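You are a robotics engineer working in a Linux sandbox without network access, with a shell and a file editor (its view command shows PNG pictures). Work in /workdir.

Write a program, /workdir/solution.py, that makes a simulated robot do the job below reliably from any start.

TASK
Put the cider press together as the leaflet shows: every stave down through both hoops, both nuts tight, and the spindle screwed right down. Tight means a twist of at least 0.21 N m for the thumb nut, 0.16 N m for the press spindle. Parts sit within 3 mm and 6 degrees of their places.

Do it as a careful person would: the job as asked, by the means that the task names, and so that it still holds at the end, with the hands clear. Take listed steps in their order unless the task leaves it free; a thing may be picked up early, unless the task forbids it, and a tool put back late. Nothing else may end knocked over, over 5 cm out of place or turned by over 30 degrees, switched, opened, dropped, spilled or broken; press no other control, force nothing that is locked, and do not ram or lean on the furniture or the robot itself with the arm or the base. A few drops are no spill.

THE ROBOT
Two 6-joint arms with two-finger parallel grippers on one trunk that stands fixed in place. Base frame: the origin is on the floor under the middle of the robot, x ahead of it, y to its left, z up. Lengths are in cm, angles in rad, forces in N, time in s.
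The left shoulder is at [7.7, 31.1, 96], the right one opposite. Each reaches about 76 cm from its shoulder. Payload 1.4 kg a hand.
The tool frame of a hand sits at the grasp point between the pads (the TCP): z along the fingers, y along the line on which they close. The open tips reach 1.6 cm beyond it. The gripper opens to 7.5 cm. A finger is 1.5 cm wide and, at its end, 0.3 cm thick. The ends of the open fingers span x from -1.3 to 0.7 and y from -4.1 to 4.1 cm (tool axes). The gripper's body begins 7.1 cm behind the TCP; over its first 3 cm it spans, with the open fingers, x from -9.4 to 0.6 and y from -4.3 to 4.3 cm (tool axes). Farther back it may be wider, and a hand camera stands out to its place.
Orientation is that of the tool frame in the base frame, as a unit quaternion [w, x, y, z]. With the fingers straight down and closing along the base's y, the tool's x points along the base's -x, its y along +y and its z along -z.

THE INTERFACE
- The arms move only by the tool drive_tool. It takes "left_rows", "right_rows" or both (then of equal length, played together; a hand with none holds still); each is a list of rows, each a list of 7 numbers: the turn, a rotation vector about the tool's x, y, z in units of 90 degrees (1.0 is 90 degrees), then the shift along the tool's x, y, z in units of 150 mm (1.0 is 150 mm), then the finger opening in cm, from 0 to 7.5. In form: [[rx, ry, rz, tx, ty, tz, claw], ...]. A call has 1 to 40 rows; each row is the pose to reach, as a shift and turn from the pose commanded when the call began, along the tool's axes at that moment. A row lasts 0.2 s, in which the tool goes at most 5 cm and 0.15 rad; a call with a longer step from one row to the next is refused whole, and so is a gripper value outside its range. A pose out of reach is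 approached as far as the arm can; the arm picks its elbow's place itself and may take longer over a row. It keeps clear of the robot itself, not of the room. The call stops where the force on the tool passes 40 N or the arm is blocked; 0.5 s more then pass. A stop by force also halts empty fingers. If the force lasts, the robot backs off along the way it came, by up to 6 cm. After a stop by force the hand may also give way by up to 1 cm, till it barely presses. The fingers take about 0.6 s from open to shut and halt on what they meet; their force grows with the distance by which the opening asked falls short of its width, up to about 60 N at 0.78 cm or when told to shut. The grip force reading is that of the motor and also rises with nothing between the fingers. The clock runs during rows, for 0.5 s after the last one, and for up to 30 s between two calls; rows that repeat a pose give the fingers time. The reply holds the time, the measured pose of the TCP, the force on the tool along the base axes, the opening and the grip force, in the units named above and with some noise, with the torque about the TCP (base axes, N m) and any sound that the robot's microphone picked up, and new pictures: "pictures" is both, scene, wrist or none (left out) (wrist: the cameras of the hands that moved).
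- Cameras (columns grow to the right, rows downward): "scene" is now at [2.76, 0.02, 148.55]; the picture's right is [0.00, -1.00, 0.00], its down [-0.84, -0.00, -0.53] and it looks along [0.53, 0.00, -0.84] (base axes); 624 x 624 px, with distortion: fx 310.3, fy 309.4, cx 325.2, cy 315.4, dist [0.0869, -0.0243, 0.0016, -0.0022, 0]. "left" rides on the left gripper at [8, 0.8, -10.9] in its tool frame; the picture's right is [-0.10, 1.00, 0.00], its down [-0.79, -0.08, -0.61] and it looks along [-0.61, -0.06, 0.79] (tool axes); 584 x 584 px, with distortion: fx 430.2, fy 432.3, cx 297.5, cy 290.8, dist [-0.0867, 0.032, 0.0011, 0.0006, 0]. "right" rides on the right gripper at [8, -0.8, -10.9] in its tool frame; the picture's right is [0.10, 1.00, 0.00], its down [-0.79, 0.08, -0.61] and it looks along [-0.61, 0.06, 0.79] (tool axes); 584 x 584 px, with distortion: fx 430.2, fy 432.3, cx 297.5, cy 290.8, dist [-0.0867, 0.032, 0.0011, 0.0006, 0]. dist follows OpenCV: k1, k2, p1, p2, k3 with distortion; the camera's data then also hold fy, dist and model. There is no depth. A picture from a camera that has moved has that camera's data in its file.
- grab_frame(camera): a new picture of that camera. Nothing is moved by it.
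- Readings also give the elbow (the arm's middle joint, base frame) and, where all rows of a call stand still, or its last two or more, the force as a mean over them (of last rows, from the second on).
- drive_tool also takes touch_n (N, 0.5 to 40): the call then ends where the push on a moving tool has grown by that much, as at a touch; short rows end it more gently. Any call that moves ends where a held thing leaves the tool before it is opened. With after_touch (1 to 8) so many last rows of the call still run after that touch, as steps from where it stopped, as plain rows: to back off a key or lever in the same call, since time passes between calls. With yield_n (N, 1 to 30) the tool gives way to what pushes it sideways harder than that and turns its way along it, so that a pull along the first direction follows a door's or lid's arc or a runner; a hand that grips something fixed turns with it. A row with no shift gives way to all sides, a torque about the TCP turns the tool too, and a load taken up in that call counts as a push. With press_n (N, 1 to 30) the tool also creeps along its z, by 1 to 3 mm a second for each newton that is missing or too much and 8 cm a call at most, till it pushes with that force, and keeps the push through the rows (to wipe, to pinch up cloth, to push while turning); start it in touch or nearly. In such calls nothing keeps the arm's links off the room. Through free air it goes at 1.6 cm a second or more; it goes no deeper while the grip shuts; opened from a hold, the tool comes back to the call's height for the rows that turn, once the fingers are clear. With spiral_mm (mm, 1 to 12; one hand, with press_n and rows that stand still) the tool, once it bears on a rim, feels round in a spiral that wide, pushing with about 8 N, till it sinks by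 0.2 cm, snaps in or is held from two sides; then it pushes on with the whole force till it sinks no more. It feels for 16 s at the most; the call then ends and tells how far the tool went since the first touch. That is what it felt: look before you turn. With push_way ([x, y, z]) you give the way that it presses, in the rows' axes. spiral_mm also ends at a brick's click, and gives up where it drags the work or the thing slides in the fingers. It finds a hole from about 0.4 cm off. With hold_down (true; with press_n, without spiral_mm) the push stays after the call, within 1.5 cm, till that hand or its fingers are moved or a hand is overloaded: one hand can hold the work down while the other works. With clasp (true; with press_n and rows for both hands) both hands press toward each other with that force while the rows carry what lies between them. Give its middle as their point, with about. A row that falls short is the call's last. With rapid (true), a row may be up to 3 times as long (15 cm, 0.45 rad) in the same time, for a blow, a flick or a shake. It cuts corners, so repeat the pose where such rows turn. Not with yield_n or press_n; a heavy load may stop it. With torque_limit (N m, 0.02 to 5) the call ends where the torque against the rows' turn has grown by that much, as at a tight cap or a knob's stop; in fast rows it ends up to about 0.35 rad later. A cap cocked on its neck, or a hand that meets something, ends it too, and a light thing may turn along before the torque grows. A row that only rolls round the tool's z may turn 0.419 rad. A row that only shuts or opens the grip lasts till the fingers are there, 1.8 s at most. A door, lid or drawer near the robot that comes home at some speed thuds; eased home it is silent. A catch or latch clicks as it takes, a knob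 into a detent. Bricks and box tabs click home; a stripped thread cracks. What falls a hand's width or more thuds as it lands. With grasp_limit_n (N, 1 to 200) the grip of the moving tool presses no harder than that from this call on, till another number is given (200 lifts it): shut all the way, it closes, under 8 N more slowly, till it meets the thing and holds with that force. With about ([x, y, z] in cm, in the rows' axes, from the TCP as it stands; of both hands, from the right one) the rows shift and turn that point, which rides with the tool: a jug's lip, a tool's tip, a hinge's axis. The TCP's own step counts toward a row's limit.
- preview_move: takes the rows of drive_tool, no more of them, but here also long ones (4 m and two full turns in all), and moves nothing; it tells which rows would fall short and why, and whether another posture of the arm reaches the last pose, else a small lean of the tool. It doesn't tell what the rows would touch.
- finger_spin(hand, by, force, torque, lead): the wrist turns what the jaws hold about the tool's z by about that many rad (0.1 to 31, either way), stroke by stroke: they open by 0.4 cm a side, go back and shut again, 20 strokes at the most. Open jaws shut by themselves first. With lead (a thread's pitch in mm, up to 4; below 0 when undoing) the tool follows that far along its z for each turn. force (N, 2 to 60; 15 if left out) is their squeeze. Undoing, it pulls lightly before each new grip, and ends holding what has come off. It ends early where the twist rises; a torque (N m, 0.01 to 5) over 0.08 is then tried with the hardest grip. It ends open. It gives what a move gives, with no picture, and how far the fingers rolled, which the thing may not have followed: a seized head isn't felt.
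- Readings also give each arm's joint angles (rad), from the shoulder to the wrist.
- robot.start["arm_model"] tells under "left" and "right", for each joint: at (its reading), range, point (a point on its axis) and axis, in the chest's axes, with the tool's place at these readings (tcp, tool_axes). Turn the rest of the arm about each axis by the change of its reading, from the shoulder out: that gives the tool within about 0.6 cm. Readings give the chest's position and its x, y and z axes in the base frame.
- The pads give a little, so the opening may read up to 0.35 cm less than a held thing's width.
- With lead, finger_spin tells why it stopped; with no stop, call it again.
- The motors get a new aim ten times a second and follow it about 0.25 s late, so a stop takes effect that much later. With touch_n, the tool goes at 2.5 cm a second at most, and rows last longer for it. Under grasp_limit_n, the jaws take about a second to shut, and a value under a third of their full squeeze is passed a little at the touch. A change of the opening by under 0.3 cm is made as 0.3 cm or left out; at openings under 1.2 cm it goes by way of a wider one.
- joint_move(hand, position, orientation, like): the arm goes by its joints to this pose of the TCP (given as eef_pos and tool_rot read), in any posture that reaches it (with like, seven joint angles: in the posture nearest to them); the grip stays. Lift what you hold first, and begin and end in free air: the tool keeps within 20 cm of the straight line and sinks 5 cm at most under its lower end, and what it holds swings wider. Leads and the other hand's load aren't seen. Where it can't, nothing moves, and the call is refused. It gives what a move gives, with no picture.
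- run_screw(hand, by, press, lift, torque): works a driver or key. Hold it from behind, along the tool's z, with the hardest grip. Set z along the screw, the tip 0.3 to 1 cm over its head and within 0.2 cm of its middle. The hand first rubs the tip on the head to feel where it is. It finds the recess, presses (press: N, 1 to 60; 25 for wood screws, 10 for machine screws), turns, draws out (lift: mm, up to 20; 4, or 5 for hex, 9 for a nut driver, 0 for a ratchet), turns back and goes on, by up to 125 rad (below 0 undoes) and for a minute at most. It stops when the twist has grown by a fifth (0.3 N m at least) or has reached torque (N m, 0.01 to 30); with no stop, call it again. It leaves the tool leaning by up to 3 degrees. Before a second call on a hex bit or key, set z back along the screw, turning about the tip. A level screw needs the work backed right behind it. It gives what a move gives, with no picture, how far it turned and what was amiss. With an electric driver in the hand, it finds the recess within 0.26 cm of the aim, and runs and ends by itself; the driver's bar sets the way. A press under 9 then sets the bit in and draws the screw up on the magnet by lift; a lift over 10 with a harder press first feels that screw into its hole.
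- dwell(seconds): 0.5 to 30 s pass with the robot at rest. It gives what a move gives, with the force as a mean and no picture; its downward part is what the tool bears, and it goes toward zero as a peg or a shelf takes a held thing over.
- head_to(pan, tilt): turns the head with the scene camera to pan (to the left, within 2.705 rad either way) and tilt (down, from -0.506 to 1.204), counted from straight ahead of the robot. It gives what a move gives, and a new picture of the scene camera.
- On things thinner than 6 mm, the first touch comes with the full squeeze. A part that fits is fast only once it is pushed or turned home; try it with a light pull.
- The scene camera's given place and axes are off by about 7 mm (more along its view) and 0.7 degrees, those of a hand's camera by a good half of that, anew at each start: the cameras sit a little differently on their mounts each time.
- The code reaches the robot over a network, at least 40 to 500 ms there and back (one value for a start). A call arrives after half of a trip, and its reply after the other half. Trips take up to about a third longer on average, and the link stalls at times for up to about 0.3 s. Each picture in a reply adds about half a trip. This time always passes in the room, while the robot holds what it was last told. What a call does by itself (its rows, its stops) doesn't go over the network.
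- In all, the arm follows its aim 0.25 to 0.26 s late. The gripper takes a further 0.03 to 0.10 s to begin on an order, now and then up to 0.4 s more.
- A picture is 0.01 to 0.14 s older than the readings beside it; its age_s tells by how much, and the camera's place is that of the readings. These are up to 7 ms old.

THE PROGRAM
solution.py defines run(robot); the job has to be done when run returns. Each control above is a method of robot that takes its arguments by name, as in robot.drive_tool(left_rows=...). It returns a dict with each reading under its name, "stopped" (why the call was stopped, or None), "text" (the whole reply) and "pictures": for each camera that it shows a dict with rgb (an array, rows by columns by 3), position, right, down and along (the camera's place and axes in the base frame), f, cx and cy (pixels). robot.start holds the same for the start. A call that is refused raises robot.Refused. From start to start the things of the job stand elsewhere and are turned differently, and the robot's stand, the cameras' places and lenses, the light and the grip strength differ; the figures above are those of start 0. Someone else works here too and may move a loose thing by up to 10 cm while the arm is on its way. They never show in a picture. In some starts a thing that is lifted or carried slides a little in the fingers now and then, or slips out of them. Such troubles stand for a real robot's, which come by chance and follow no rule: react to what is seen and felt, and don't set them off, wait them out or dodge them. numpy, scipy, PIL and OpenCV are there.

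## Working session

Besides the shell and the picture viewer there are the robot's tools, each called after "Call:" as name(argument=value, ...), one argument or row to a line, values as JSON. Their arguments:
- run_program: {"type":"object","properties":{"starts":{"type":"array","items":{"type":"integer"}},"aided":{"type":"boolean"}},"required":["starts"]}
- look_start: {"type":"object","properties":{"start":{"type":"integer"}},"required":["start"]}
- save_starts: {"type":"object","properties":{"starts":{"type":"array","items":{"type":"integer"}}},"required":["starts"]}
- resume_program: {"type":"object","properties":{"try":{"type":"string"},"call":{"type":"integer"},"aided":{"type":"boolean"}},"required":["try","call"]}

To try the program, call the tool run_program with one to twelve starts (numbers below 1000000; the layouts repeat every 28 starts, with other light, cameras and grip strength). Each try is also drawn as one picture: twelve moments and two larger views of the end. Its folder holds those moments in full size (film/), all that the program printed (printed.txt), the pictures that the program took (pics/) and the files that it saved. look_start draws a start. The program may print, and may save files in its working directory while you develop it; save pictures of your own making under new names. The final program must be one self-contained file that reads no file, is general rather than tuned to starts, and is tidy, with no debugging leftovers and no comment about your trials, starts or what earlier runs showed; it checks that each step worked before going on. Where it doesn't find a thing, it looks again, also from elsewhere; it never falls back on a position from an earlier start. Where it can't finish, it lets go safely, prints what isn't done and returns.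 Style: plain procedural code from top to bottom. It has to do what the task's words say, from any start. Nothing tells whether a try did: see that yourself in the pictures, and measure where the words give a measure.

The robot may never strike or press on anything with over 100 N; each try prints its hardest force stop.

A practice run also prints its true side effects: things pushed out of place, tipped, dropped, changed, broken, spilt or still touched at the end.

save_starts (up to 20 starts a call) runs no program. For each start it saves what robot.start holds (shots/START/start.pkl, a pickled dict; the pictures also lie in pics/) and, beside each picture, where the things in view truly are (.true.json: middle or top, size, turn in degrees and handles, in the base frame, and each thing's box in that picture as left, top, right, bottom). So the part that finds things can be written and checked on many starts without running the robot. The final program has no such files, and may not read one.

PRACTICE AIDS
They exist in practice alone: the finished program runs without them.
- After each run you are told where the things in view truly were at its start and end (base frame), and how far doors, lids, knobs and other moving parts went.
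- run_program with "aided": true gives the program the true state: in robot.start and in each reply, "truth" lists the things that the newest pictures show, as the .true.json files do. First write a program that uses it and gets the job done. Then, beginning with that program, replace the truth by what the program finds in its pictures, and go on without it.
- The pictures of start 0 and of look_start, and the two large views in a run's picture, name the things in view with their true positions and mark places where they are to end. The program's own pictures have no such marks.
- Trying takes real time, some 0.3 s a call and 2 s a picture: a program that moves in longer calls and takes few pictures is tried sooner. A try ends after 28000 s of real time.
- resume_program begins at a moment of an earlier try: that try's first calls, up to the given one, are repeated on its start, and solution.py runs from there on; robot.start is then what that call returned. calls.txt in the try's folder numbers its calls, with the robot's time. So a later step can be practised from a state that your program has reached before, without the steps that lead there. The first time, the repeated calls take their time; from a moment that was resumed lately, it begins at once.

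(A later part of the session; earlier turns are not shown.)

```bash
cd /workdir; cat p/07_plan.py; cat p/09b_pan.py
```

```text
# ---------------------------------------------------------------- choosing grips

ALL_ROUND = np.arange(0, 360, 15)
TILTS = np.r_[-60:45:7.5, 45:70:2.5, 75:121:7.5]
ANY_TILTS, FAR_TILTS = np.arange(-180, 180, 7.5), np.arange(48, 76, 2)
FLATS = 36, 72, 108, 144, 216, 252, 288, 324


def joined(*sets):
    return [np.concatenate(a) for a in zip(*sets)]


def grips(spots, tilts=TILTS, depth=1.):
    """Tool poses in a thing's frame, with the widths gripped and a cost, for spots (point, headings, width, cost)."""
    found = []
    for point, headings, across, cost in spots:
        towards, tilt = grid(np.radians(headings), np.radians(tilts))
        found.append((backed(pose(leaning(towards, tilt), point), depth), np.full(len(tilt), across),
                      cost + .25 * np.clip(tilt - .35, -1.5, 1.5) ** 2))
    return joined(*found)


def face_grips(aside, depth, cost):
    """Grips on the two faces of the spindle's knob."""
    towards, roll = grid(np.radians(np.arange(0, 360, 3)), [-np.pi / 2, np.pi / 2])
    T = backed(pose(leaning(towards, np.pi / 2) @ turn(UP, roll), (SHAFT + .78) * UP), depth) @ pose(p=aside * EX)
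    return T, np.full(len(T), 1.56), np.full(len(T), cost)


def bush_grips():
    """Grips on the beam's low bush, with the fingertips' lower corners down on the beam."""
    towards, tilt = grid(np.radians(np.r_[60:121:7.5, 240:301:7.5]), np.radians(np.r_[15:45:5, 45:60:2.5]))
    R = leaning(towards, tilt)
    T = pose(R, BEAM_TOP * UP - R @ [.58, 0, TIPS])
    return T, np.full(len(T), 2.4), .3 + .25 * (tilt - .35) ** 2


def askew_grips(hand, T):
    """Many grips on a spindle that lies far off at T, some of them a little askew: it turns straight as the fingers shut."""
    along, aside, tilt, roll, depth = RANDOM.uniform([.9, -.6, .6, -1.6, .75], [7.4, .6, 1.3, 1.6, 1.15], (30000, 5)).T
    along = np.where(along < 5, along, SHAFT + .3 * (along - 4))
    R = T[:3, :3].T @ leaning(heading(T[:3, 3] - SHOULDER[hand]) + aside, tilt) @ turn(UP, roll)
    found = (backed(pose(R, np.outer(along, UP)), depth[:, None]), np.select([along < 2.3, along < SHAFT], [.94, 1.1], 2 * KNOB),
             .2 + .3 * np.abs(R[:, 2, 1]) + .05 * np.maximum(5 - along, 0))
    return [column[np.abs(R[:, 2, 1]) < .26] for column in found]


def stave_grips(heights, tilts=TILTS):
    """Grips on a stave's faces and sides; those off its middle are for one that lies flat."""
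    spots = ((0, [0, 180], 1.2, 0), (0, [90, 270], 2.3, 0), (-.35, [90], 2.3, .05), (.35, [270], 2.3, .05))
    return grips([([0, y, z], headings, across, cost + more) for z, cost in heights for y, headings, across, more in spots], tilts)


def wall_grips(angles, across, cost, high=5.35, ahead=0., tilts=TILTS):
    """Grips on the upper hoop, with one finger inside it."""
    return grips([(turn(UP, np.radians(a)) @ [across / 2 + 4.04, s * ahead, high], [a + s * 90], across, cost)
                  for a in angles for s in (-1, 1)], tilts)


GRIPS = dict(
    hoop=wall_grips(FLATS, 1.98, 0),
    stave=stave_grips(((8.3, .02), (7.6, 0))),
    plunger=grips([([0, 0, z], ALL_ROUND, 2.38, cost) for z, cost in ((8.7, 0), (7.6, .02))]),
    sleeve=grips([([0, 0, z], ALL_ROUND, 1.96, cost) for z, cost in ((3.7, 0), (2.4, .03), (4.9, .08))]),
    beam=grips([([x, 0, 1.08], [0, 180], 3.2, .04 * abs(x)) for x in (0, -3, 3)]),
    nut=grips([([0, 0, 1.08], ALL_ROUND, 3., 0)]),
    spindle=joined(grips([([0, 0, SHAFT + .5], ALL_ROUND, 2 * KNOB, 0)]), face_grips(0, 2.55, .3)))
# Further grips, too slight for fitting a part but good enough for moving it about the table.
ANY_GRIPS = dict(
    GRIPS,
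    hoop=joined(GRIPS['hoop'], wall_grips(range(18, 360, 36), 2.3, .3), wall_grips(FLATS, 1.98, .15, 5.65, .6, FAR_TILTS)),
    sleeve=joined(GRIPS['sleeve'], grips([([0, 0, 5.15], ALL_ROUND, 1.96, .2)], FAR_TILTS, 1.25)),
    stave=joined(GRIPS['stave'], stave_grips(((6, .05), (4.5, .05)), ANY_TILTS)),
    beam=joined(GRIPS['beam'], bush_grips()),
    nut=joined(GRIPS['nut'], grips([([0, 0, z], ALL_ROUND, 3., .1) for z in (1.08, .65)], ANY_TILTS),
               grips([([0, 0, 1.25], ALL_ROUND, 3., .2)], FAR_TILTS, 1.2)),
    spindle=joined(GRIPS['spindle'], face_grips(-1.3, 2.1, .4), face_grips(1.3, 2.1, .4),
                   grips([([0, 0, z], ALL_ROUND, across, cost) for z, across, cost in ((4.8, 1.1, .1), (3, 1.1, .2), (1.1, .94, .3))],
                         np.arange(22.5, 165, 7.5), .8)))
TURNED_OVER = {kind: pose(turn(EX, np.pi), height * UP) for kind, height in dict(stave=9, sleeve=5.6).items()}
# How far above its seat a part clears the press, and how far above it the close fit begins.
CLEAR = dict(hoop=9.4, stave=9., plunger=9., sleeve=8.8, beam=3.2, nut=1.4, spindle=3.6)
ENTRY = dict(CLEAR, stave=6.2, plunger=6.2)
# How far above its seat a threaded part meets its thread.
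THREAD_TOP = dict(nut=.72, spindle=1.4)
# The heights above its seat at which a part may be let go. The beam slides down by itself: in the grip it would tip and jam.
DROPS = dict({kind: (0.,) for kind in CLEAR}, stave=(0., .6, 1.2, 1.8), beam=(1.9,), **{kind: (z,) for kind, z in THREAD_TOP.items()})
APPROACH, JAW_GAP, LIGHT_GRIP = 6., 1.3, 16
# Holes into which a fingertip can hook.
HOLES = dict(beam=[[0, 0, BUSH_TOP]], hoop=SLOT * turn(UP, np.arange(10) * np.pi / 5)[:, 0])


def alike(kind, T):
    """The poses in which a part is just as it is at T."""
    poses = T @ pose(turn(UP, np.radians(ALL_ROUND if kind in ROUND else [0, 180])))
    return np.concatenate([poses, poses @ TURNED_OVER[kind]]) if kind in TURNED_OVER else poses


def upright(T):
    return T[2, 2] > .95


def lift_for(thing):
    """How far a part has to be lifted to come free."""
    if thing['on'] and base_of(thing)['kind'] == 'pan':
        return CLEAR[thing['kind']] + 1
    return 4. if thing['on'] else 2.


def pick_ease(hand, thing, start, tools, across, room):
    """How well a hand takes a thing at start with each of the tool poses; below 0 it cannot.

    The more often a thing has been tried, the less room the fingers ask for.
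    """
    way = np.array([tools, backed(tools, APPROACH / 3), backed(tools, APPROACH), raised(tools, lift_for(thing))])
    worth = np.minimum(ease(hand, way).min(0) - .04, .25)
    good = np.flatnonzero(worth > 0)
    gap = clearance(hand, way[:3, good], across[good] + JAW_GAP, room).min(0, initial=9)
    worth[good] = np.where(gap > max(.17 - .1 * thing['tries'], -.1), (worth[good] + .2 * np.clip(gap, 0, .5)) * (1 - .5 * np.abs(tools[good, 2, 1])), -1)
    return worth


def rated_grips(hand, thing, start, choice, room):
    """The grips, out of a choice, for a hand on a part at start, with their widths and costs, and how well each takes it."""
    kind = thing['kind']
    grip, across, cost = choice[kind]
    if kind in TURNED_OVER and not upright(start):
        grip, across, cost = joined(choice[kind], (TURNED_OVER[kind] @ grip, across, cost))
    taking = pick_ease(hand, thing, start, start @ grip, across, room)
    if kind == 'spindle' and choice is ANY_GRIPS and not upright(start) and taking.max() < .25 and norm(start[:2, 3] - SHOULDER[hand][:2]) < 84:
        more = askew_grips(hand, start)
        return joined((grip, across, cost, taking), (*more, pick_ease(hand, thing, start, start @ more[0], more[1], room)))
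    return grip, across, cost, taking


def best_pick(thing, skip=()):
    """How well a part can be taken at best, were some things not there, and the balls that the arm then fills."""
    picks = []
    for hand in HANDS:
        grip, across, _, taking = rated_grips(hand, thing, thing['T'], ANY_GRIPS, obstacles(skip))
        picks.append((taking.max(), arm_balls(hand, thing['T'] @ grip[taking.argmax()], across[taking.argmax()])))
    return max(picks, key=lambda pick: pick[0])


def pick_options(thing, start, choice):
    """For each hand: the grips with which it can take a thing from start, their widths, and how good they are."""
    room, options = prism_set([(BULK[thing['kind']], start)] + standing([thing])), []
    for hand in HANDS:
        grip, across, cost, taking = rated_grips(hand, thing, start, choice, room)
        cost = cost + RANDOM.uniform(0, .15 * thing['tries'], len(cost)) + .1 * thing['tries']
        options += [(hand, grip[taking > 0], across[taking > 0], (taking - cost)[taking > 0])] * int((taking > 0).any())
    return options


def best_put(thing, options, goals, rise=2.5, drops=(0.,)):
    """The best of the options for taking a thing and lowering it by rise to one of the goals, or None.

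    Where the hand cannot go all the way down, it may let go at the least of the heights drops that it gets to.
    """
    room, best = obstacles([thing]), None
    for hand, grip, across, taking in options:
        g, k = grid(np.arange(len(grip)), np.arange(len(goals)))
        put = goals[k] @ grip[g]
        near = slack(inverse(hand, raised(put, rise))) > -.1
        g, k, put = g[near], k[near], put[near]
        # Fingers that reach under the spindle's knob can only leave backwards.
        leaving = [backed(put, 4. * (across[g, None] < KNOB))] * (thing['kind'] == 'spindle')
        room_left = ease(hand, np.array([put, raised(put, rise + 1.5), *leaving])).min(0) - .04
        worth = np.where(room_left > 0, taking[g] + np.minimum(room_left, .25) * 1.5, -9)
        worth[carried(put, BALLS[hand][-1:, :3])[:, 0, 2] < TABLE + BALLS[hand][-1, 3] - drops[-1]] = -9
        order = np.argsort(-worth)[:min(np.sum(worth > -9), 400)]
        for some in np.array_split(order, len(order) // 25 + 1):
            if not len(some) or best and worth[some[0]] + .2 < best['worth']:
                break
            heights = np.r_[drops, np.linspace(drops[-1], rise, 5)[1:]]
            gap = clearance(hand, raised(put[some], heights[:, None]), across[g[some]] + .7, room)
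            gap = np.minimum.accumulate(gap[::-1])[::-1][:len(drops)]
            total = np.where(gap > .17, worth[some] + .25 * np.minimum(gap, .8) - .12 * np.array(drops)[:, None], -9)
            d, j = np.unravel_index(total.argmax(), total.shape)
            if total[d, j] > (best['worth'] if best else -9):
                i = some[j]
                best = dict(worth=total[d, j], hand=hand, grip=grip[g[i]], across=across[g[i]], goal=goals[k[i]], drop=drops[d])
    return best


def seat_pose(seat):
    return seat['on']['T'] @ seat['T']


def seat_plan(thing, seat, start):
    kind = thing['kind']
    return best_put(thing, pick_options(thing, start, GRIPS), alike(kind, seat_pose(seat)), CLEAR[kind], DROPS[kind])


def from_arms(points):
    """The level distance of points from the nearer shoulder."""
    return norm(points[..., None, :2] - [SHOULDER[hand][:2] for hand in HANDS]).min(-1)


def free_places(thing, way, count):
    """Poses in which a part can rest in one way, within reach and clear of all else; the better ones tend to come first.

    The beam can also lie on the empty rack.
    """
    rack, places = of_kind('rack')[0], []
    floors = [(*NOW['table'], 40000, obstacles([thing]))]
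    if thing['kind'] == 'beam' and len(with_riders(rack)) == 1:
        floors.append((raised(rack['T'], BULK['rack'][0, 3]), BULK['rack'][0, 4:6] - 2.5, count, obstacles([thing, rack])))
    for T, half, samples, room in floors:
        spots = carried(T, RANDOM.uniform(-1, 1, (samples, 3)) * np.r_[half, 0])
        spots = spots[(np.abs(from_arms(spots) - 46) < 18) & (gaps(spots + UP, 0., room) > 2.5)]
        poses = resting(thing['kind'], way, spots, RANDOM.uniform(0, 2 * np.pi, len(spots)))
        points = carried(poses, SKIN[thing['kind']])
        gap = np.minimum(gaps(points, 0., room, 6.), inland(points) - 3 * (thing['kind'] in ROUND)).min(1)
        worth = gap - .5 * np.maximum(from_arms(spots) - 56, 0) + 2 * RANDOM.gumbel(size=len(gap))
        places.append(poses[gap > 1.5][np.argsort(-worth[gap > 1.5])[:count]])
    return np.concatenate(places)


def relay_plan(thing, onward, ways):
    """The best move of a part to rest on the table in one of some ways, or None.

    onward(pose) gives the plan, if any, by which the part would go on from there.
    """
    options, plans = pick_options(thing, thing['T'], ANY_GRIPS), []
    for way in ways if options else []:
        for T in free_places(thing, way, 250):
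            if (plan := best_put(thing, options, alike(thing['kind'], T))) and (after := onward(T)):
                plans.append(dict(plan, worth=min(plan['worth'], after['worth'])))
            if len(plans) == 20:
                break
        if plans:
            break
    return max(plans, key=lambda plan: plan['worth'], default=None)


def raising_plan(thing, start):
    """The best way to stand a part up where it lies, or None."""
    spot = carried(start, [MODEL[thing['kind']]['middle']])[0]
    return best_put(thing, pick_options(thing, start, ANY_GRIPS), pose(turn(UP, np.radians(ALL_ROUND)), [*spot[:2], TABLE]))


def lasso_plan(hoop, thing, options):
    """A plan, out of some options, for taking the hoop frame and lowering it round a far part, with the way for pulling that in.

    Where there is little room or reach, the hoops pass closer by the part and lean back a little.
    """
    size, room = np.ptp(carried(thing['T'], SKIN[thing['kind']]), axis=0), obstacles([hoop, thing])
    high, rise, manners = .2 * size[2], .8 * size[2], ((3.2, .8, 0), (3.3, .3, .04), (3.4, .1, .09), (3.6, -.2, .09), (3.7, -.6, .12))
    for inner, outer, lean, option in [(*manner, option) for manner in manners for option in options]:
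        inward = unit((SHOULDER[option[0]] - pivot(thing)) * [1, 1, 0])
        centre = pivot(thing) * [1, 1, 0] + inward * (inner - size[:2].max() / 2) + (TABLE + high) * UP
        goals = pose(turn(np.cross(UP, inward), lean * high) @ turn(UP, np.radians(np.arange(0, 360, 6))), centre)
        for far, aside in zip(*grid([9, 6], [0, -.35, .35, -.7, .7])) if best_put(hoop, [option], goals, rise) else []:
            way = far * turn(UP, aside) @ inward
            passed = shifted(goals, np.multiply.outer([[0], [.5], [1]], way))
            free = (gaps(carried(passed, SKIN['hoop']), 0., room).min(2) > [[outer], [.8], [.8]]).all(0)
            plan = best_put(hoop, [option], goals[free], rise)
            if plan and clearance(option[0], shifted(plan['goal'] @ plan['grip'], np.outer([.3, .6, 1], way)), 2., room).min() > .8:
                return dict(plan, way=way, rise=rise + 1.5)
    return None


def hook_plan(thing):
    """The best hand, pose over a hole of a far part, and way for drawing that part nearer, or None."""
    kind, room, plans = thing['kind'], obstacles([thing]), []
    top = carried(thing['T'], MODEL[kind]['points'])[:, 2].max()
    for hand in HANDS:
        for hole in carried(thing['T'], HOLES[kind]) if kind in HOLES else []:
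            towards, tilt, roll = grid(heading(hole - SHOULDER[hand]) + np.linspace(-.6, .6, 7), np.arange(.6, 1.2, .05), [-.8, 0, .8])
            R, ways = leaning(towards, tilt) @ turn(UP, roll), -7 * turn(UP, towards)[:, :, 0]
            corner = np.c_[-np.sign(R[:, 2, :2].round(3)) * [.58, .3], np.full(len(R), TIPS)]
            tools = pose(R, [*hole[:2], top] - np.einsum('nij,nj->ni', R, corner))
            poses = np.array([raised(tools, 2.), tools, shifted(tools, ways / 2), shifted(tools, ways)])
            drawn_to = carried(thing['T'], SKIN[kind]) + ways[:, None]
            worth = np.min([ease(hand, poses).min(0) - .04, (clearance(hand, poses, 0., room).min(0) - .6) / 3,
                            gaps(drawn_to, 0., room).min(1) - .5], 0)
            plans.append(dict(worth=worth.max(), hand=hand, over=inv(thing['T']) @ tools[worth.argmax()], way=ways[worth.argmax()]))
    return max((plan for plan in plans if plan['worth'] > 0), key=lambda plan: plan['worth'], default=None)


# ---------------------------------------------------------------- bringing the pan within reach

# Pulled by a rod, the pan swings round a point this far behind that rod.
TRAIL = 23.
FEET = np.transpose(grid([-9.26, 9.26], [-6.25, 6.25], [0]))
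ROD_GRIPS = grips([([0, 0, z], ALL_ROUND, .78, .02 * z) for z in (6.5, 8.5, 10.5)], np.arange(52.5, 91, 7.5), -1.4)


def trailed(T, rod, ways):
    """The poses that the pan passes when the rod at x = rod is pulled straight by each of ways."""
    share = np.linspace(0, 1, 7)[1:, None]
    off = wrapped(heading(rod * T[:3, 0]) - heading(ways))
    turned = 2 * np.arctan(np.tan(off / 2) * np.exp(-share * norm(ways) / TRAIL)) - off
    return shifted(swung(T, carried(T, [rod * EX])[0], turned), share[..., None] * ways)


def awkwardness(T, reaches=()):
    """How hard the work is with the pan at the poses T.

    It should be near both arms, with the rods askew to the nearer one, and clear of an arm that reaches past it.
    """
    rack = of_kind('rack')[0]['T'][:3, 3]
    main = min(HANDS, key=lambda hand: norm(rack - SHOULDER[hand]))
    near, far = ((T[..., :3, 3] - SHOULDER[hand])[..., :2] for hand in (main, OTHER[main]))
    askew = np.abs(wrapped(heading(T[..., :3, 0]) - heading(near), np.pi))
    turned = 14 * np.maximum(askew - 1.08, 0) + 9 * np.maximum(.45 - askew, 0)
    cost = np.maximum(np.abs(norm(near) - 41) - 6, 0) + .35 * np.clip(norm(far) - 52, 0, 18) + turned * np.clip((norm(near) - 42) / 6, 0, 1)
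    for points, radii in reaches:
        cost = cost + 8 * np.maximum(2.5 - gaps(carried(inv(T), points), radii, prism_set([(BULK['pan'], np.eye(4))])).min(-1), 0)
    return cost


def pan_gaps(poses, things):
    """The gaps between the pan, at each of some poses, and each of some things."""
    room, backwards = prism_set([(BULK['pan'][[0, 2]], np.eye(4))]), inv(poses)
    outlines = [np.unique(np.round(carried(thing['T'], SKIN[thing['kind']])[:, :2]), axis=0) for thing in things]
    return np.stack([gaps(carried(backwards, np.insert(xy, 2, TABLE + 2.7, 1)), 0., room, 6.).min(-1) for xy in outlines], -1)


def drag_plan(T, rod, way):
    """The best hand and grip for pulling the pan from T by a rod, or None. Loose parts that are in the way do not count."""
    pan, best = of_kind('pan')[0], None
    grip, across, cost = ROD_GRIPS
    grip, passed = shifted(grip, rod * EX), trailed(T, rod, way[None])[:, 0]
    others = standing([pan] + [thing for thing in THINGS if thing.get('in the way')])
    for hand in HANDS:
        worth = pick_ease(hand, pan, T, T @ grip, across + 1, prism_set(others + [(BULK['pan'], T)]))
        for share, P in zip(np.linspace(0, 1, 7)[1:], passed):
            good = np.flatnonzero(worth > 0)
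            tools = shifted(T @ grip[good], share * way)
            room = prism_set(others + [(np.delete(BULK['pan'], 3 + (rod > 0), 0), P)])
            worth[good] = np.minimum(worth[good], np.minimum(ease(hand, np.array([tools, backed(tools, APPROACH)])).min(0) - .05,
                                                             clearance(hand, tools, 3., room) - .8))
        worth = np.where(worth > 0, worth - cost, -9)
        if worth.max() > (best['worth'] if best else -9):
            best = dict(worth=worth.max(), hand=hand, grip=grip[worth.argmax()], across=.78)
    return best


def plan_drags(price, reaches):
    """The best series of up to three pulls [(rod, way, poses passed)], and the loose parts that would be in their way.

    Each such part adds a price to the awkwardness.
    """
    pan = of_kind('pan')[0]
    things = [thing for thing in others_than([pan]) if not thing['on']]
    fixed = np.array([thing['kind'] not in MASS for thing in things])
    least = np.minimum(np.where(fixed, 2., 3.), pan_gaps(pan['T'], things) - .3)
    towards, far = grid(np.radians(np.arange(0, 360, 15)), [3, 6, 9, 12, 15, 19])
    ways = turn(UP, towards)[:, :, 0] * far[:, None]
    best = awkwardness(pan['T'], reaches), pan['T'], [], np.zeros(len(things), bool)
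    series = [best]
    for count in (1, 2, 3):
        longer = []
        for _, T, drags, met in series:
            for rod in (-ROD, ROD):
                poses = trailed(T, rod, ways)
                hit = (pan_gaps(poses, things) < least).any(0) | met
                footing = inland(carried(poses, FEET)).min((0, 2)) > min(3.5, inland(carried(pan['T'], FEET)).min() - .2)
                cost = awkwardness(poses[-1], reaches) + 1.2 * count + price * hit.sum(1) + .02 * far
                longer += [(cost[i], poses[-1, i], drags + [(rod, ways[i], poses[:, i])], hit[i])
                           for i in np.flatnonzero(footing & ~hit[:, fixed].any(1))]
        series = []
        for item in sorted(longer, key=lambda item: item[0] - price * item[3].sum() / 2)[:300]:
            if len(series) < 8 and all(norm(twist_to(item[1], other[1]) * [1, 1, 0, 0, 0, 10]) > 3 for other in series):
                for thing, met in zip(things, item[3]):
                    thing['in the way'] = met
                if drag_plan(item[2][-2][2][-1] if count > 1 else pan['T'], *item[2][-1][:2]):
                    series.append(item)
        best = min([best] + series, key=lambda item: item[0])
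    for thing in things:
        thing['in the way'] = False
    return best[2], [thing for thing, met in zip(things, best[3]) if met]


def drag(rod, way):
    """Pulls the pan by one of its rods, and finds where it has got to."""
    pan = of_kind('pan')[0]
    plan = drag_plan(pan['T'], rod, way)
    trace('DRAG', rod, way, plan and (plan['hand'], plan['worth']))
    if plan and grasp(pan, plan):
        hand, start = plan['hand'], tool(plan['hand'])
        make_way(OTHER[hand], as_partner(hand, shifted(start, np.outer([0, .5, 1], way))))
        # The hand lifts a little, so that it cannot wedge the pan against the table, and then makes up for its own give.
        if not glide(hand, shifted(aimed(hand), way + .6 * unit(way) + .7 * UP), .8, free=False):
            short = (start - tool(hand))[:3, 3] * [1, 1, 0] + way + .5 * unit(way)
            glide(hand, shifted(aimed(hand), unit(short) * min(norm(short), 2.5)), .5, free=False)
        trace('pulled', NOW['reply'][hand + '_wrist_force'], twist_to(aimed(hand), tool(hand)))
        glide(hand, tool(hand), free=False)
        moved = (tool(hand) - start)[:3, 3] * [1, 1, 0]
        set_jaws(hand, 3.)
        settle_thing(pan, trailed(pan['T'], rod, moved[None])[-1, 0], spread(.8, .08, 0, 0))
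        glide(hand, backed(aimed(hand), APPROACH))
        lose(pan)
    search()
    trace('pan at', pan['T'][:3, 3], pan['was'] and twist_to(pan['was'][0], pan['T']), awkwardness(pan['T']))


def clearing_plan(thing, drags, in_the_way, seats):
    """The best move of a part if the pan would run into it or the finished press would hide it, or None."""
    pan, start = of_kind('pan')[0], of_kind('pan')[0]['T']
    end = drags[-1][2][-1] if drags else start
    pan['T'], NOW['ghosts'] = end, [(BULK['press'], end)] * (thing['kind'] != 'hoop')
    needed = any(thing is other for other in in_the_way) or best_pick(thing)[0] < .08
    NOW['ghosts'] += [(BULK['pan'], T) for _, _, poses in drags for T in poses] + [(BULK['pan'], start)]
    places = free_places(thing, RESTS[thing['kind']][0], 40) if needed else []
    NOW['ghosts'], pan['T'] = [], start
    options, pan['T'] = pick_options(thing, thing['T'], ANY_GRIPS) if needed else [], end
    places = places if options else []
    onward = [max((plan['worth'] for seat in seats[thing['kind']] if (plan := seat_plan(thing, seat, T))), default=-1) for T in places]
    pan['T'] = start
    plans = [dict(plan, worth=min(plan['worth'], worth)) for T, worth in zip(places, onward)
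             if (plan := best_put(thing, options, alike(thing['kind'], T)))]
    trace('clear', thing['kind'], needed, len(places), len(plans))
    return max(plans, key=lambda plan: plan['worth'], default=None)


def gather():
    """Pulls in the small parts that are out of reach, while the hoop frame is still free for that."""
    for thing in of_kind('nut') + of_kind('sleeve'):
        for _ in range(4):
            if from_arms(pivot(thing)) > 66 and best_pick(thing, [other for other in THINGS if other is not thing])[0] < .12:
                try:
                    lasso(thing)
                except InterruptedError as mishap:
                    print('Looking again:', mishap)
                search()


def bring_pan(seats):
    """Clears the way and pulls the pan off any part that it hides, and then to where both arms can work on it."""
    pan = of_kind('pan')[0]
    for _ in range(3):
        picks = [best_pick(thing, [pan]) for thing in loose_parts() if best_pick(thing)[0] < 0]
        reaches = [balls for worth, balls in picks if worth > 0]
        drags, in_the_way = plan_drags(1.5, reaches)
        trace('DRAGS', len(reaches), awkwardness(of_kind('pan')[0]['T']), [(rod, way[:2]) for rod, way, _ in drags], drags and awkwardness(drags[-1][2][-1]), [t['kind'] for t in in_the_way])
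        for thing in loose_parts():
            for _ in range(3):
                plan = clearing_plan(thing, drags, in_the_way, seats)
                settled = not plan or relay(thing, plan)
                search()
                if settled:
                    break
        for _ in range(5):
            drags = plan_drags(99., reaches)[0]
            if not drags:
                break
            drag(*drags[0][:2])
        if not reaches and (awkwardness(pan['T']) < 9 or not in_the_way):
            return
```

```bash
cd /workdir; cat p/08_work.py; cat w.sh ev.sh; cat lib.py
```

```text
# ---------------------------------------------------------------- taking and fitting parts

def relook(cams, thing, least=.33):
    """Looks at a standing thing again, allowing for ever more that it has moved. If it is not there, it counts as lost."""
    base = base_of(thing)
    neighbours = [other for other in others_than([]) if not other['hand'] and norm(pivot(base_of(other)) - pivot(thing)) < 22]
    for shift, angle, astray, worth in ((.08, .005, 0, least), (.8, .1, 0, .33 * (least > 0)), (.08, .005, base is not thing, .42)):
        teams = [([thing], worth), (with_riders(base), worth if base is thing else .33)]
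        if see_anew(cams, [(base, spread(shift, angle, 0, 0)), (thing, astray * spread(.6, .1))], teams, neighbours):
            return True
    lose(thing if fits(with_riders(base), .3) else base)
    return False


def grasp(thing, plan):
    """Grips a thing where it stands, and tells whether that worked."""
    hand, grip = plan['hand'], plan['grip']
    planned, openings = thing['T'], np.minimum(plan['across'] + np.arange(JAW_GAP, 3, .25), 7.5)
    way = np.array([[backed(planned @ grip, back)] * len(openings) for back in (0, 1, 2, 4, APPROACH)])
    gap = clearance(hand, way, openings, obstacles())
    opening = openings[(np.minimum(gap, 1.2).mean(0) + 4 * np.minimum(gap.min(0) - .1, 0) + .02 * openings).argmax()]
    if not travel(hand, way[-1, 0], opening, then=way[:1, 0]):
        return False
    for back, step in ((3., 1.), (0., .6)):
        # In the rack a stave may be hidden by the others, which then show where it is.
        if not relook([snap(hand)], thing, 0 if base_of(thing)['kind'] == 'rack' else .33):
            return False
        moved = twist_to(planned, thing['T'])
        if norm(moved[:3]) > .6 or norm(moved[3:]) > .1:
            return False
        # The beam's bush is so low that the fingertips have to bear on the beam.
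        goal = raised(thing['T'] @ grip, -.4 * (thing['kind'] == 'beam' and plan['across'] < 3))
        if clearance(hand, backed(goal, np.arange(3.)[:, None]), opening, obstacles([thing])).min() < -.15:
            return False
        if stopped := glide(hand, backed(goal, back), step):
            break
    trace('at grip', thing['kind'], twist_to(goal, tool(hand)), NOW['reply'][hand + '_wrist_force'])
    if not stopped:
        set_jaws(hand, 0., grasp_limit_n=200)
    trace('width', width(hand), plan['across'], opening, NOW['reply'][hand + '_grip_force'])
    if stopped or abs(width(hand) + .1 - plan['across']) > .45:
        set_jaws(hand, opening)
        withdraw(hand)
        doubt(base_of(thing), spread(.5, .05, 0, 0))
        lose(thing)
        return False
    return True


def take(thing, plan):
    """Grips a part and lifts it. Tells whether that worked."""
    if not grasp(thing, plan):
        return False
    hand, grip = plan['hand'], plan['grip']
    lift, off = lift_for(thing), twist_to(np.eye(4), inv(tool(hand)) @ thing['T'] @ grip) * [1, 0, 1, 0, 1, 0]
    T = twisted(np.eye(4), off) @ inv(grip)
    if thing['kind'] == 'spindle' and abs(T[1, 2]) < .5:
        T = pose(rot(T[1, 2] * np.cross(EY, T[:3, 2])), UP) @ shifted(T, -UP)
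    settle_thing(thing, T, spread(.12, .025), hand=hand)
    thing.update(seat=None, across=width(hand) + .1)
    set_load(hand, MASS[thing['kind']])
    glide(hand, raised(aimed(hand), lift), 1.)
    return True


def let_go(hand, T, cov, on=None):
    """Opens the hand, believing its load to come to rest at T, and draws back."""
    thing, opening = held(hand), width(hand) + .8
    set_jaws(hand, opening)
    settle_thing(thing, T, cov, on)
    set_load(hand, 0.)
    withdraw(hand)


def misfit(thing, seat):
    """How far a part is from its seat: sideways (at its fitting points), in height, and in tilt."""
    D = inv(seat_pose(seat)) @ where(thing)
    points = np.array([[-ROD, 0, 0], [ROD, 0, 0]]) if thing['kind'] in ('hoop', 'beam') else np.zeros((1, 3))
    D = D @ TURNED_OVER[thing['kind']] if D[2, 2] < 0 and thing['kind'] in TURNED_OVER else D
    there = carried(D, points)
    return norm(there[:, None, :2] - points[:, :2]).min(1).max(), there[:, 2].max(), np.arccos(min(D[2, 2], 1))


def see_held(hand, eyes, at_press):
    """Measures where a hand's load is, against the press or against whatever else shows. Tells whether it was seen."""
    thing, pan, cams, best = held(hand), of_kind('pan')[0], [snap(eye) for eye in eyes], 0
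    for slip, angle, shift in ((.08, .015, .03), (.6, .15, .5), (1.2, .4, .1), (.3, .1, 1.5)):
        doubts = [(thing, np.diag([slip, .03, slip, angle / 3, angle, angle / 3]) ** 2), (pan, spread(shift, shift / 10, 0, 0) * at_press)]
        teams = [([thing], max(best + .08, .33))] + [(press(), .33)] * at_press
        # A middling fit may be a wrong one, so the part is then also tried where it may have slid to.
        if best < .5 and see_anew(cams, doubts, teams, [] if at_press else others_than([])):
            best = thing['worth']
    if not best and at_press and sum(part['points'] for part in press()) > 100 and not fits(press(), .33):
        lose(pan)
    return best > 0


def feasible(hand, poses):
    """Tells whether a hand can take poses and open a little there."""
    return ease(hand, poses).min(0) > 0 and clearance(hand, poses, width(hand) + .6, obstacles()).min(0) > -.05


def fit_in(thing, plan, seat):
    """Lowers a held part to its seat, checking by sight that it goes in. Tells whether it is there, still held."""
    hand, kind = plan['hand'], thing['kind']
    way_round, entry = inv(seat_pose(seat)) @ plan['goal'], ENTRY[kind]

    def above(height):
        return raised(seat_pose(seat) @ way_round, height) @ inv(thing['T'])

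    heights = np.array([entry + 1, CLEAR[kind] + 1.5, entry / 2, plan['drop']])
    way = above(heights)
    if not travel(hand, way[1], then=way):
        return False
    mouths = [[-ROD, 0, 0], [ROD, 0, 0]] if kind in ('hoop', 'beam') else [[0, 0, 0]]
    marks = carried(raised(seat_pose(seat), entry + 5.6 * (kind == 'hoop')), mouths)
    eyes = eyes_on(hand, np.vstack([around(mark, 1) for mark in marks]), way)
    if not see_held(hand, eyes, True):
        return False
    for _ in range(5):
        if not feasible(hand, above(heights)):
            trace('not feasible', kind)
            return False
        glide(hand, above(entry + .7), 1.)
        if not see_held(hand, eyes, True):
            return False
        trace('over', kind, misfit(thing, seat))
        for _ in range(3):
            glide(hand, above(entry + .35), .2)
            trace('near', kind, misfit(thing, seat))
            if misfit(thing, seat)[0] < .13:
                break
            glide(hand, above(entry + 1.), .4)
        depth = min(entry - plan['drop'], 1.)
        stopped = glide(hand, above(entry - min(depth + .15, 1.)), .15)
        trace('felt', kind, misfit(thing, seat), NOW['reply'][hand + '_wrist_force'])
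        COV[AT[hand][WANDER], AT[hand][WANDER]] += np.repeat([.2, .006], 3) ** 2
        seen = see_held(hand, eyes, True)
        trace('in', kind, misfit(thing, seat), seen)
        if seen and not stopped and misfit(thing, seat)[1] < entry - .55 * depth:
            stopped = glide(hand, above(plan['drop'] + .1), .5)
            trace('down', kind, misfit(thing, seat), NOW['reply'][hand + '_wrist_force'])
            if not stopped and kind == 'beam':
                # The beam may catch on the rods at this height, so it is eased on with small circles.
                circles = np.r_[.2 * turn(UP, np.arange(16) * np.pi / 4)[:, :, 0], np.zeros((2, 3))]
                stopped = play({hand: commands_for(hand, shifted(above(plan['drop'] - .35), circles))}, free=False)
                trace('eased', misfit(thing, seat), NOW['reply'][hand + '_wrist_force'])
            if not stopped and misfit(thing, seat)[1] < plan['drop'] + .55:
                return True
        glide(hand, raised(aimed(hand), entry + 1 - misfit(thing, seat)[1]), .5)
        fade(hand, 0.)
        doubt(thing, spread(.3, .05))
    return False


def set_down(thing, goal):
    """Puts a held part on the table, and tells whether it has left the hand."""
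    hand = thing['hand']
    if travel(hand, raised(goal, 2.5) @ inv(thing['T']), then=[goal @ inv(thing['T'])]):
        see_held(hand, [hand], False)
        if feasible(hand, raised(goal, np.array([0, 2.])) @ inv(thing['T'])):
            glide(hand, goal @ inv(thing['T']), .5)
            let_go(hand, goal, spread(.25, .04, 0, 0))
            # A part that lies may have rolled or tipped, so it is looked for afresh.
            if relook([snap(hand)], thing) and not upright(goal):
                lose(thing)
    return not held(hand)


def put_aside(thing):
    """Empties a hand on to a free place on the table."""
    hand = thing['hand']
    for way in RESTS[thing['kind']]:
        goals = np.array([alike(thing['kind'], T) for T in free_places(thing, way, 150)]).reshape(-1, 4, 4)
        tools = raised(goals @ inv(thing['T']), np.array([[0], [2.5]]))
        good = np.flatnonzero(ease(hand, tools).min(0, initial=9) > .1)[:300]
        good = good[clearance(hand, tools[0, good], width(hand) + 1, obstacles()) > .3]
        for i in good[np.argsort(norm(tools[0, good, :3, 3] - tool(hand)[:3, 3]))[:3]]:
            if set_down(thing, goals[i]):
                return
    raise RuntimeError('there is no place to put the ' + thing['kind'] + ' down')


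def relay(thing, plan):
    """Moves a part to another place on the table, and tells whether that worked."""
    trace('RELAY', thing['kind'], plan['hand'], plan['worth'], thing['T'][:3, 3], plan['goal'][:3, 3])
    try:
        taken = take(thing, plan)
        if taken and not set_down(thing, plan['goal']):
            put_aside(thing)
        return taken
    except InterruptedError as mishap:
        print('Looking again:', mishap)
        return False


def fetch(thing, plan):
    """Hooks a fingertip into a part that is too far away to be gripped, and draws it nearer."""
    hand, planned = plan['hand'], thing['T']
    trace('FETCH', thing['kind'], hand, plan['worth'], plan['way'])
    if travel(hand, raised(planned @ plan['over'], 2.), 1.5) and relook([snap(hand)], thing) and norm(twist_to(planned, thing['T'])[:3]) < .6:
        set_jaws(hand, 0., grasp_limit_n=LIGHT_GRIP)
        glide(hand, raised(thing['T'] @ plan['over'], -.6), .5, free=False)
        glide(hand, shifted(aimed(hand), plan['way']), .5, free=False)
        glide(hand, raised(aimed(hand), 2.5), .5)
        settle_thing(thing, shifted(thing['T'], plan['way']), spread(1., .2, 0, 0))
        set_jaws(hand, 5.)
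        relook([snap(hand)], thing)


def lasso(thing):
    """Lowers the hoop frame round a small part that is too far away to be gripped, and pulls that part nearer."""
    hoop = of_kind('hoop')[0]
    plan = lasso_plan(hoop, thing, pick_options(hoop, hoop['T'], ANY_GRIPS))
    trace('LASSO', thing['kind'], plan and (plan['hand'], plan['worth']))
    if not plan:
        possible = lasso_plan(hoop, thing, [(hand, *ANY_GRIPS['hoop'][:2], -ANY_GRIPS['hoop'][2]) for hand in HANDS])
        if plan := possible and relay_plan(hoop, lambda T: lasso_plan(hoop, thing, pick_options(hoop, T, ANY_GRIPS)), [0 * EX]):
            relay(hoop, plan)
        return
    hand, planned = plan['hand'], thing['T']
    if not take(hoop, plan):
        return
    way = shifted(plan['goal'], np.array([plan['rise'] * UP, 0 * UP, plan['way']])) @ inv(hoop['T'])
    eyes = travel(hand, way[0], then=way) and eyes_on(hand, around(pivot(thing), 2), way)
    if eyes and see_held(hand, eyes, False) and relook([snap(eye) for eye in eyes], thing, .2):
        goal = shifted(plan['goal'], twist_to(planned, thing['T'])[:3])
        if norm(twist_to(goal, plan['goal'])) < 1 and not glide(hand, goal @ inv(hoop['T']), .5):
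            glide(hand, shifted(aimed(hand), plan['way']), .5, free=False)
            glide(hand, shifted(aimed(hand), -unit(plan['way'])), .5)
            glide(hand, raised(aimed(hand), plan['rise']), .6)
            settle_thing(thing, shifted(thing['T'], plan['way'] - .7 * unit(plan['way'])), spread(1., .01, 0))
            relook([snap(eye) for eye in eyes], thing)
    put_aside(hoop)


def seated(thing, seat):
    """Tells whether a part is in its seat, or on the start of its thread."""
    aside, high, tilt = misfit(thing, seat)
    return aside < .35 and high < THREAD_TOP.get(thing['kind'], 0) + .35 and tilt < .1


def seat_part(thing, plan, seat):
    """Takes a part to its seat, lets go, and looks where it has come to rest."""
    hand, kind = plan['hand'], thing['kind']
    trace('PLAN', kind, hand, plan['worth'], plan['across'], plan['drop'], np.degrees(np.arccos(-(plan['goal'] @ plan['grip'])[2, 2])))
    way_round = inv(seat_pose(seat)) @ plan['goal']
    try:
        if take(thing, plan) and fit_in(thing, plan, seat):
            let_go(hand, raised(seat_pose(seat) @ way_round, THREAD_TOP.get(kind, 0.)), spread(.08, .01, .5, .03), seat['on'])
            relook([snap(eye) for eye in HANDS], thing)
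            trace('SEATED', kind, not thing['lost'] and seated(thing, seat), misfit(thing, seat))
        elif held(hand):
            put_aside(thing)
    except InterruptedError as mishap:
        print('Looking again:', mishap)


def loose_parts():
    return [thing for thing in THINGS if thing['kind'] in MASS and not thing['seat'] and base_of(thing)['kind'] != 'rack']


def bring_nearer(loose, seats):
    """Moves one of some parts, none of which can be taken straight to a seat, or else has it looked for afresh."""
    thing = min(loose, key=lambda thing: thing['tries'])
    thing['tries'] += 1
    if thing['tries'] > 9:
        raise RuntimeError('I cannot reach to put in the ' + thing['kind'])
    ways, middle = RESTS[thing['kind']], seat_pose(seats[0])[:3, 3]
    plan = relay_plan(thing, lambda T: next(filter(None, (seat_plan(thing, seat, T) for seat in seats[:2])), None), ways)
    if not plan and not upright(thing['T']):
        plan = relay_plan(thing, lambda T: dict(worth=9) if upright(T) else raising_plan(thing, T), ways)
    if plan := plan or relay_plan(thing, lambda T: dict(worth=.6 - .02 * norm(T[:3, 3] - middle)), ways):
        relay(thing, plan)
    elif blocking := [other for other in loose_parts() if best_pick(thing)[0] < 0 < min(best_pick(thing, [other])[0], best_pick(other)[0])]:
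        if plan := relay_plan(blocking[0], lambda T: dict(worth=.02 * norm(T[:3, 3] - pivot(thing))), RESTS[blocking[0]['kind']]):
            relay(blocking[0], plan)
    elif plan := hook_plan(thing):
        fetch(thing, plan)
    elif not thing['on']:
        lose(thing)


def fill(kind, seats):
    """Puts a part of a kind into each of the seats, in their order where that can be done."""
    for _ in range(2 * len(seats) + 12):
        search()
        for seat in seats:
            for thing in of_kind(kind):
                if not thing['seat'] and seated(thing, seat) and not any(other['seat'] is seat for other in THINGS):
                    settle_thing(thing, thing['T'], spread(.06, .01), seat['on'])
                    thing['seat'] = seat
        free = [seat for seat in seats if not any(thing['seat'] is seat for thing in THINGS)]
        if not free:
            return
        loose = [thing for thing in of_kind(kind) if not thing['seat']]
        loose.sort(key=lambda thing: (base_of(thing)['kind'] == 'rack', from_arms(pivot(thing))))
        loose = [thing for thing in loose if base_of(thing)['kind'] == 'pan'] or loose[:4]
        for seat in free:
            plans = [(plan, thing) for thing in loose if (plan := seat_plan(thing, seat, thing['T']))]
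            if plans:
                plan, thing = max(plans, key=lambda item: item[0]['worth'])
                seat_part(thing, plan, seat)
                thing['tries'] += 1
                break
        else:
            bring_nearer(loose, free)
    raise RuntimeError('the ' + kind + ' does not go in')
w () 
{ 
    awk -F'[][ ]' -v a=$2 -v b=$3 '$2>=a && $2<=b' runs/$1/out.txt | grep -v " spot\|truth-b" | cut -c1-${4:-130}
}
#!/bin/bash
# ev.sh run : the main events of a run
grep -E "SNAPSHOT|SLIPPED|RELAY|FETCH|LASSO|STOP|refuted|TROUBLE|not feasible|SEATED.*False|DRAG |VIEWS|SOUND" /workdir/runs/$1/out.txt | awk '{k=$3; if(k==p && (k=="STOP"||k=="VIEWS")){n++; if(n>1) next} else {if(n>1) print "   ... " n-1 " more"; n=0} p=k; print}' | cut -c1-${2:-150}
# exec this to get the program's functions for offline work
import os, sys, glob
os.makedirs('/workdir/f', exist_ok=True); os.chdir('/workdir/f')
exec(''.join(open(f).read() for f in sorted(glob.glob('/workdir/p/0*.py'))) + open('/workdir/p/dev.py').read() + open('/workdir/map.py').read())
DEV.update(out=sys.stdout, save=False); NOW['gains'] = dict.fromkeys(AT, 1.)
def load_views(path):
    d = widen(pickle.load(open(path, 'rb'))); NOW.update(d['NOW'], reply=d['reply']); STATE[:] = d['STATE']; COV[:] = d['COV']; THINGS[:] = d['THINGS']; MOUNT.update(d['MOUNT']); DEV['last_truth'] = d['truth']
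    cams = []
    for c in d['cams']:
        rgb = c['rgb'].astype(np.float32); planes = np.dstack([rgb.mean(2), rgb[..., 0] - rgb[..., 1], rgb[..., 2] - rgb[..., 1]])
        c = dict(c, rgb=rgb, planes=cv2.GaussianBlur(planes, (0, 0), .7)); T, blind = c['T'], c['blind']
        global camera_pose
        keep = camera_pose; camera_pose = lambda cam: T; add_colours(c); camera_pose = keep; c['blind'] = blind; cams.append(c)
    return THINGS[d['index']], cams
def load_snap(path):
    d = widen(pickle.load(open(path, 'rb'))); NOW.update(d['NOW']); STATE[:] = d['STATE']; COV[:] = d['COV']; THINGS[:] = d['THINGS']; MOUNT.update(d['MOUNT'])
    return d.get('seats') or NOW.get('seats')
```

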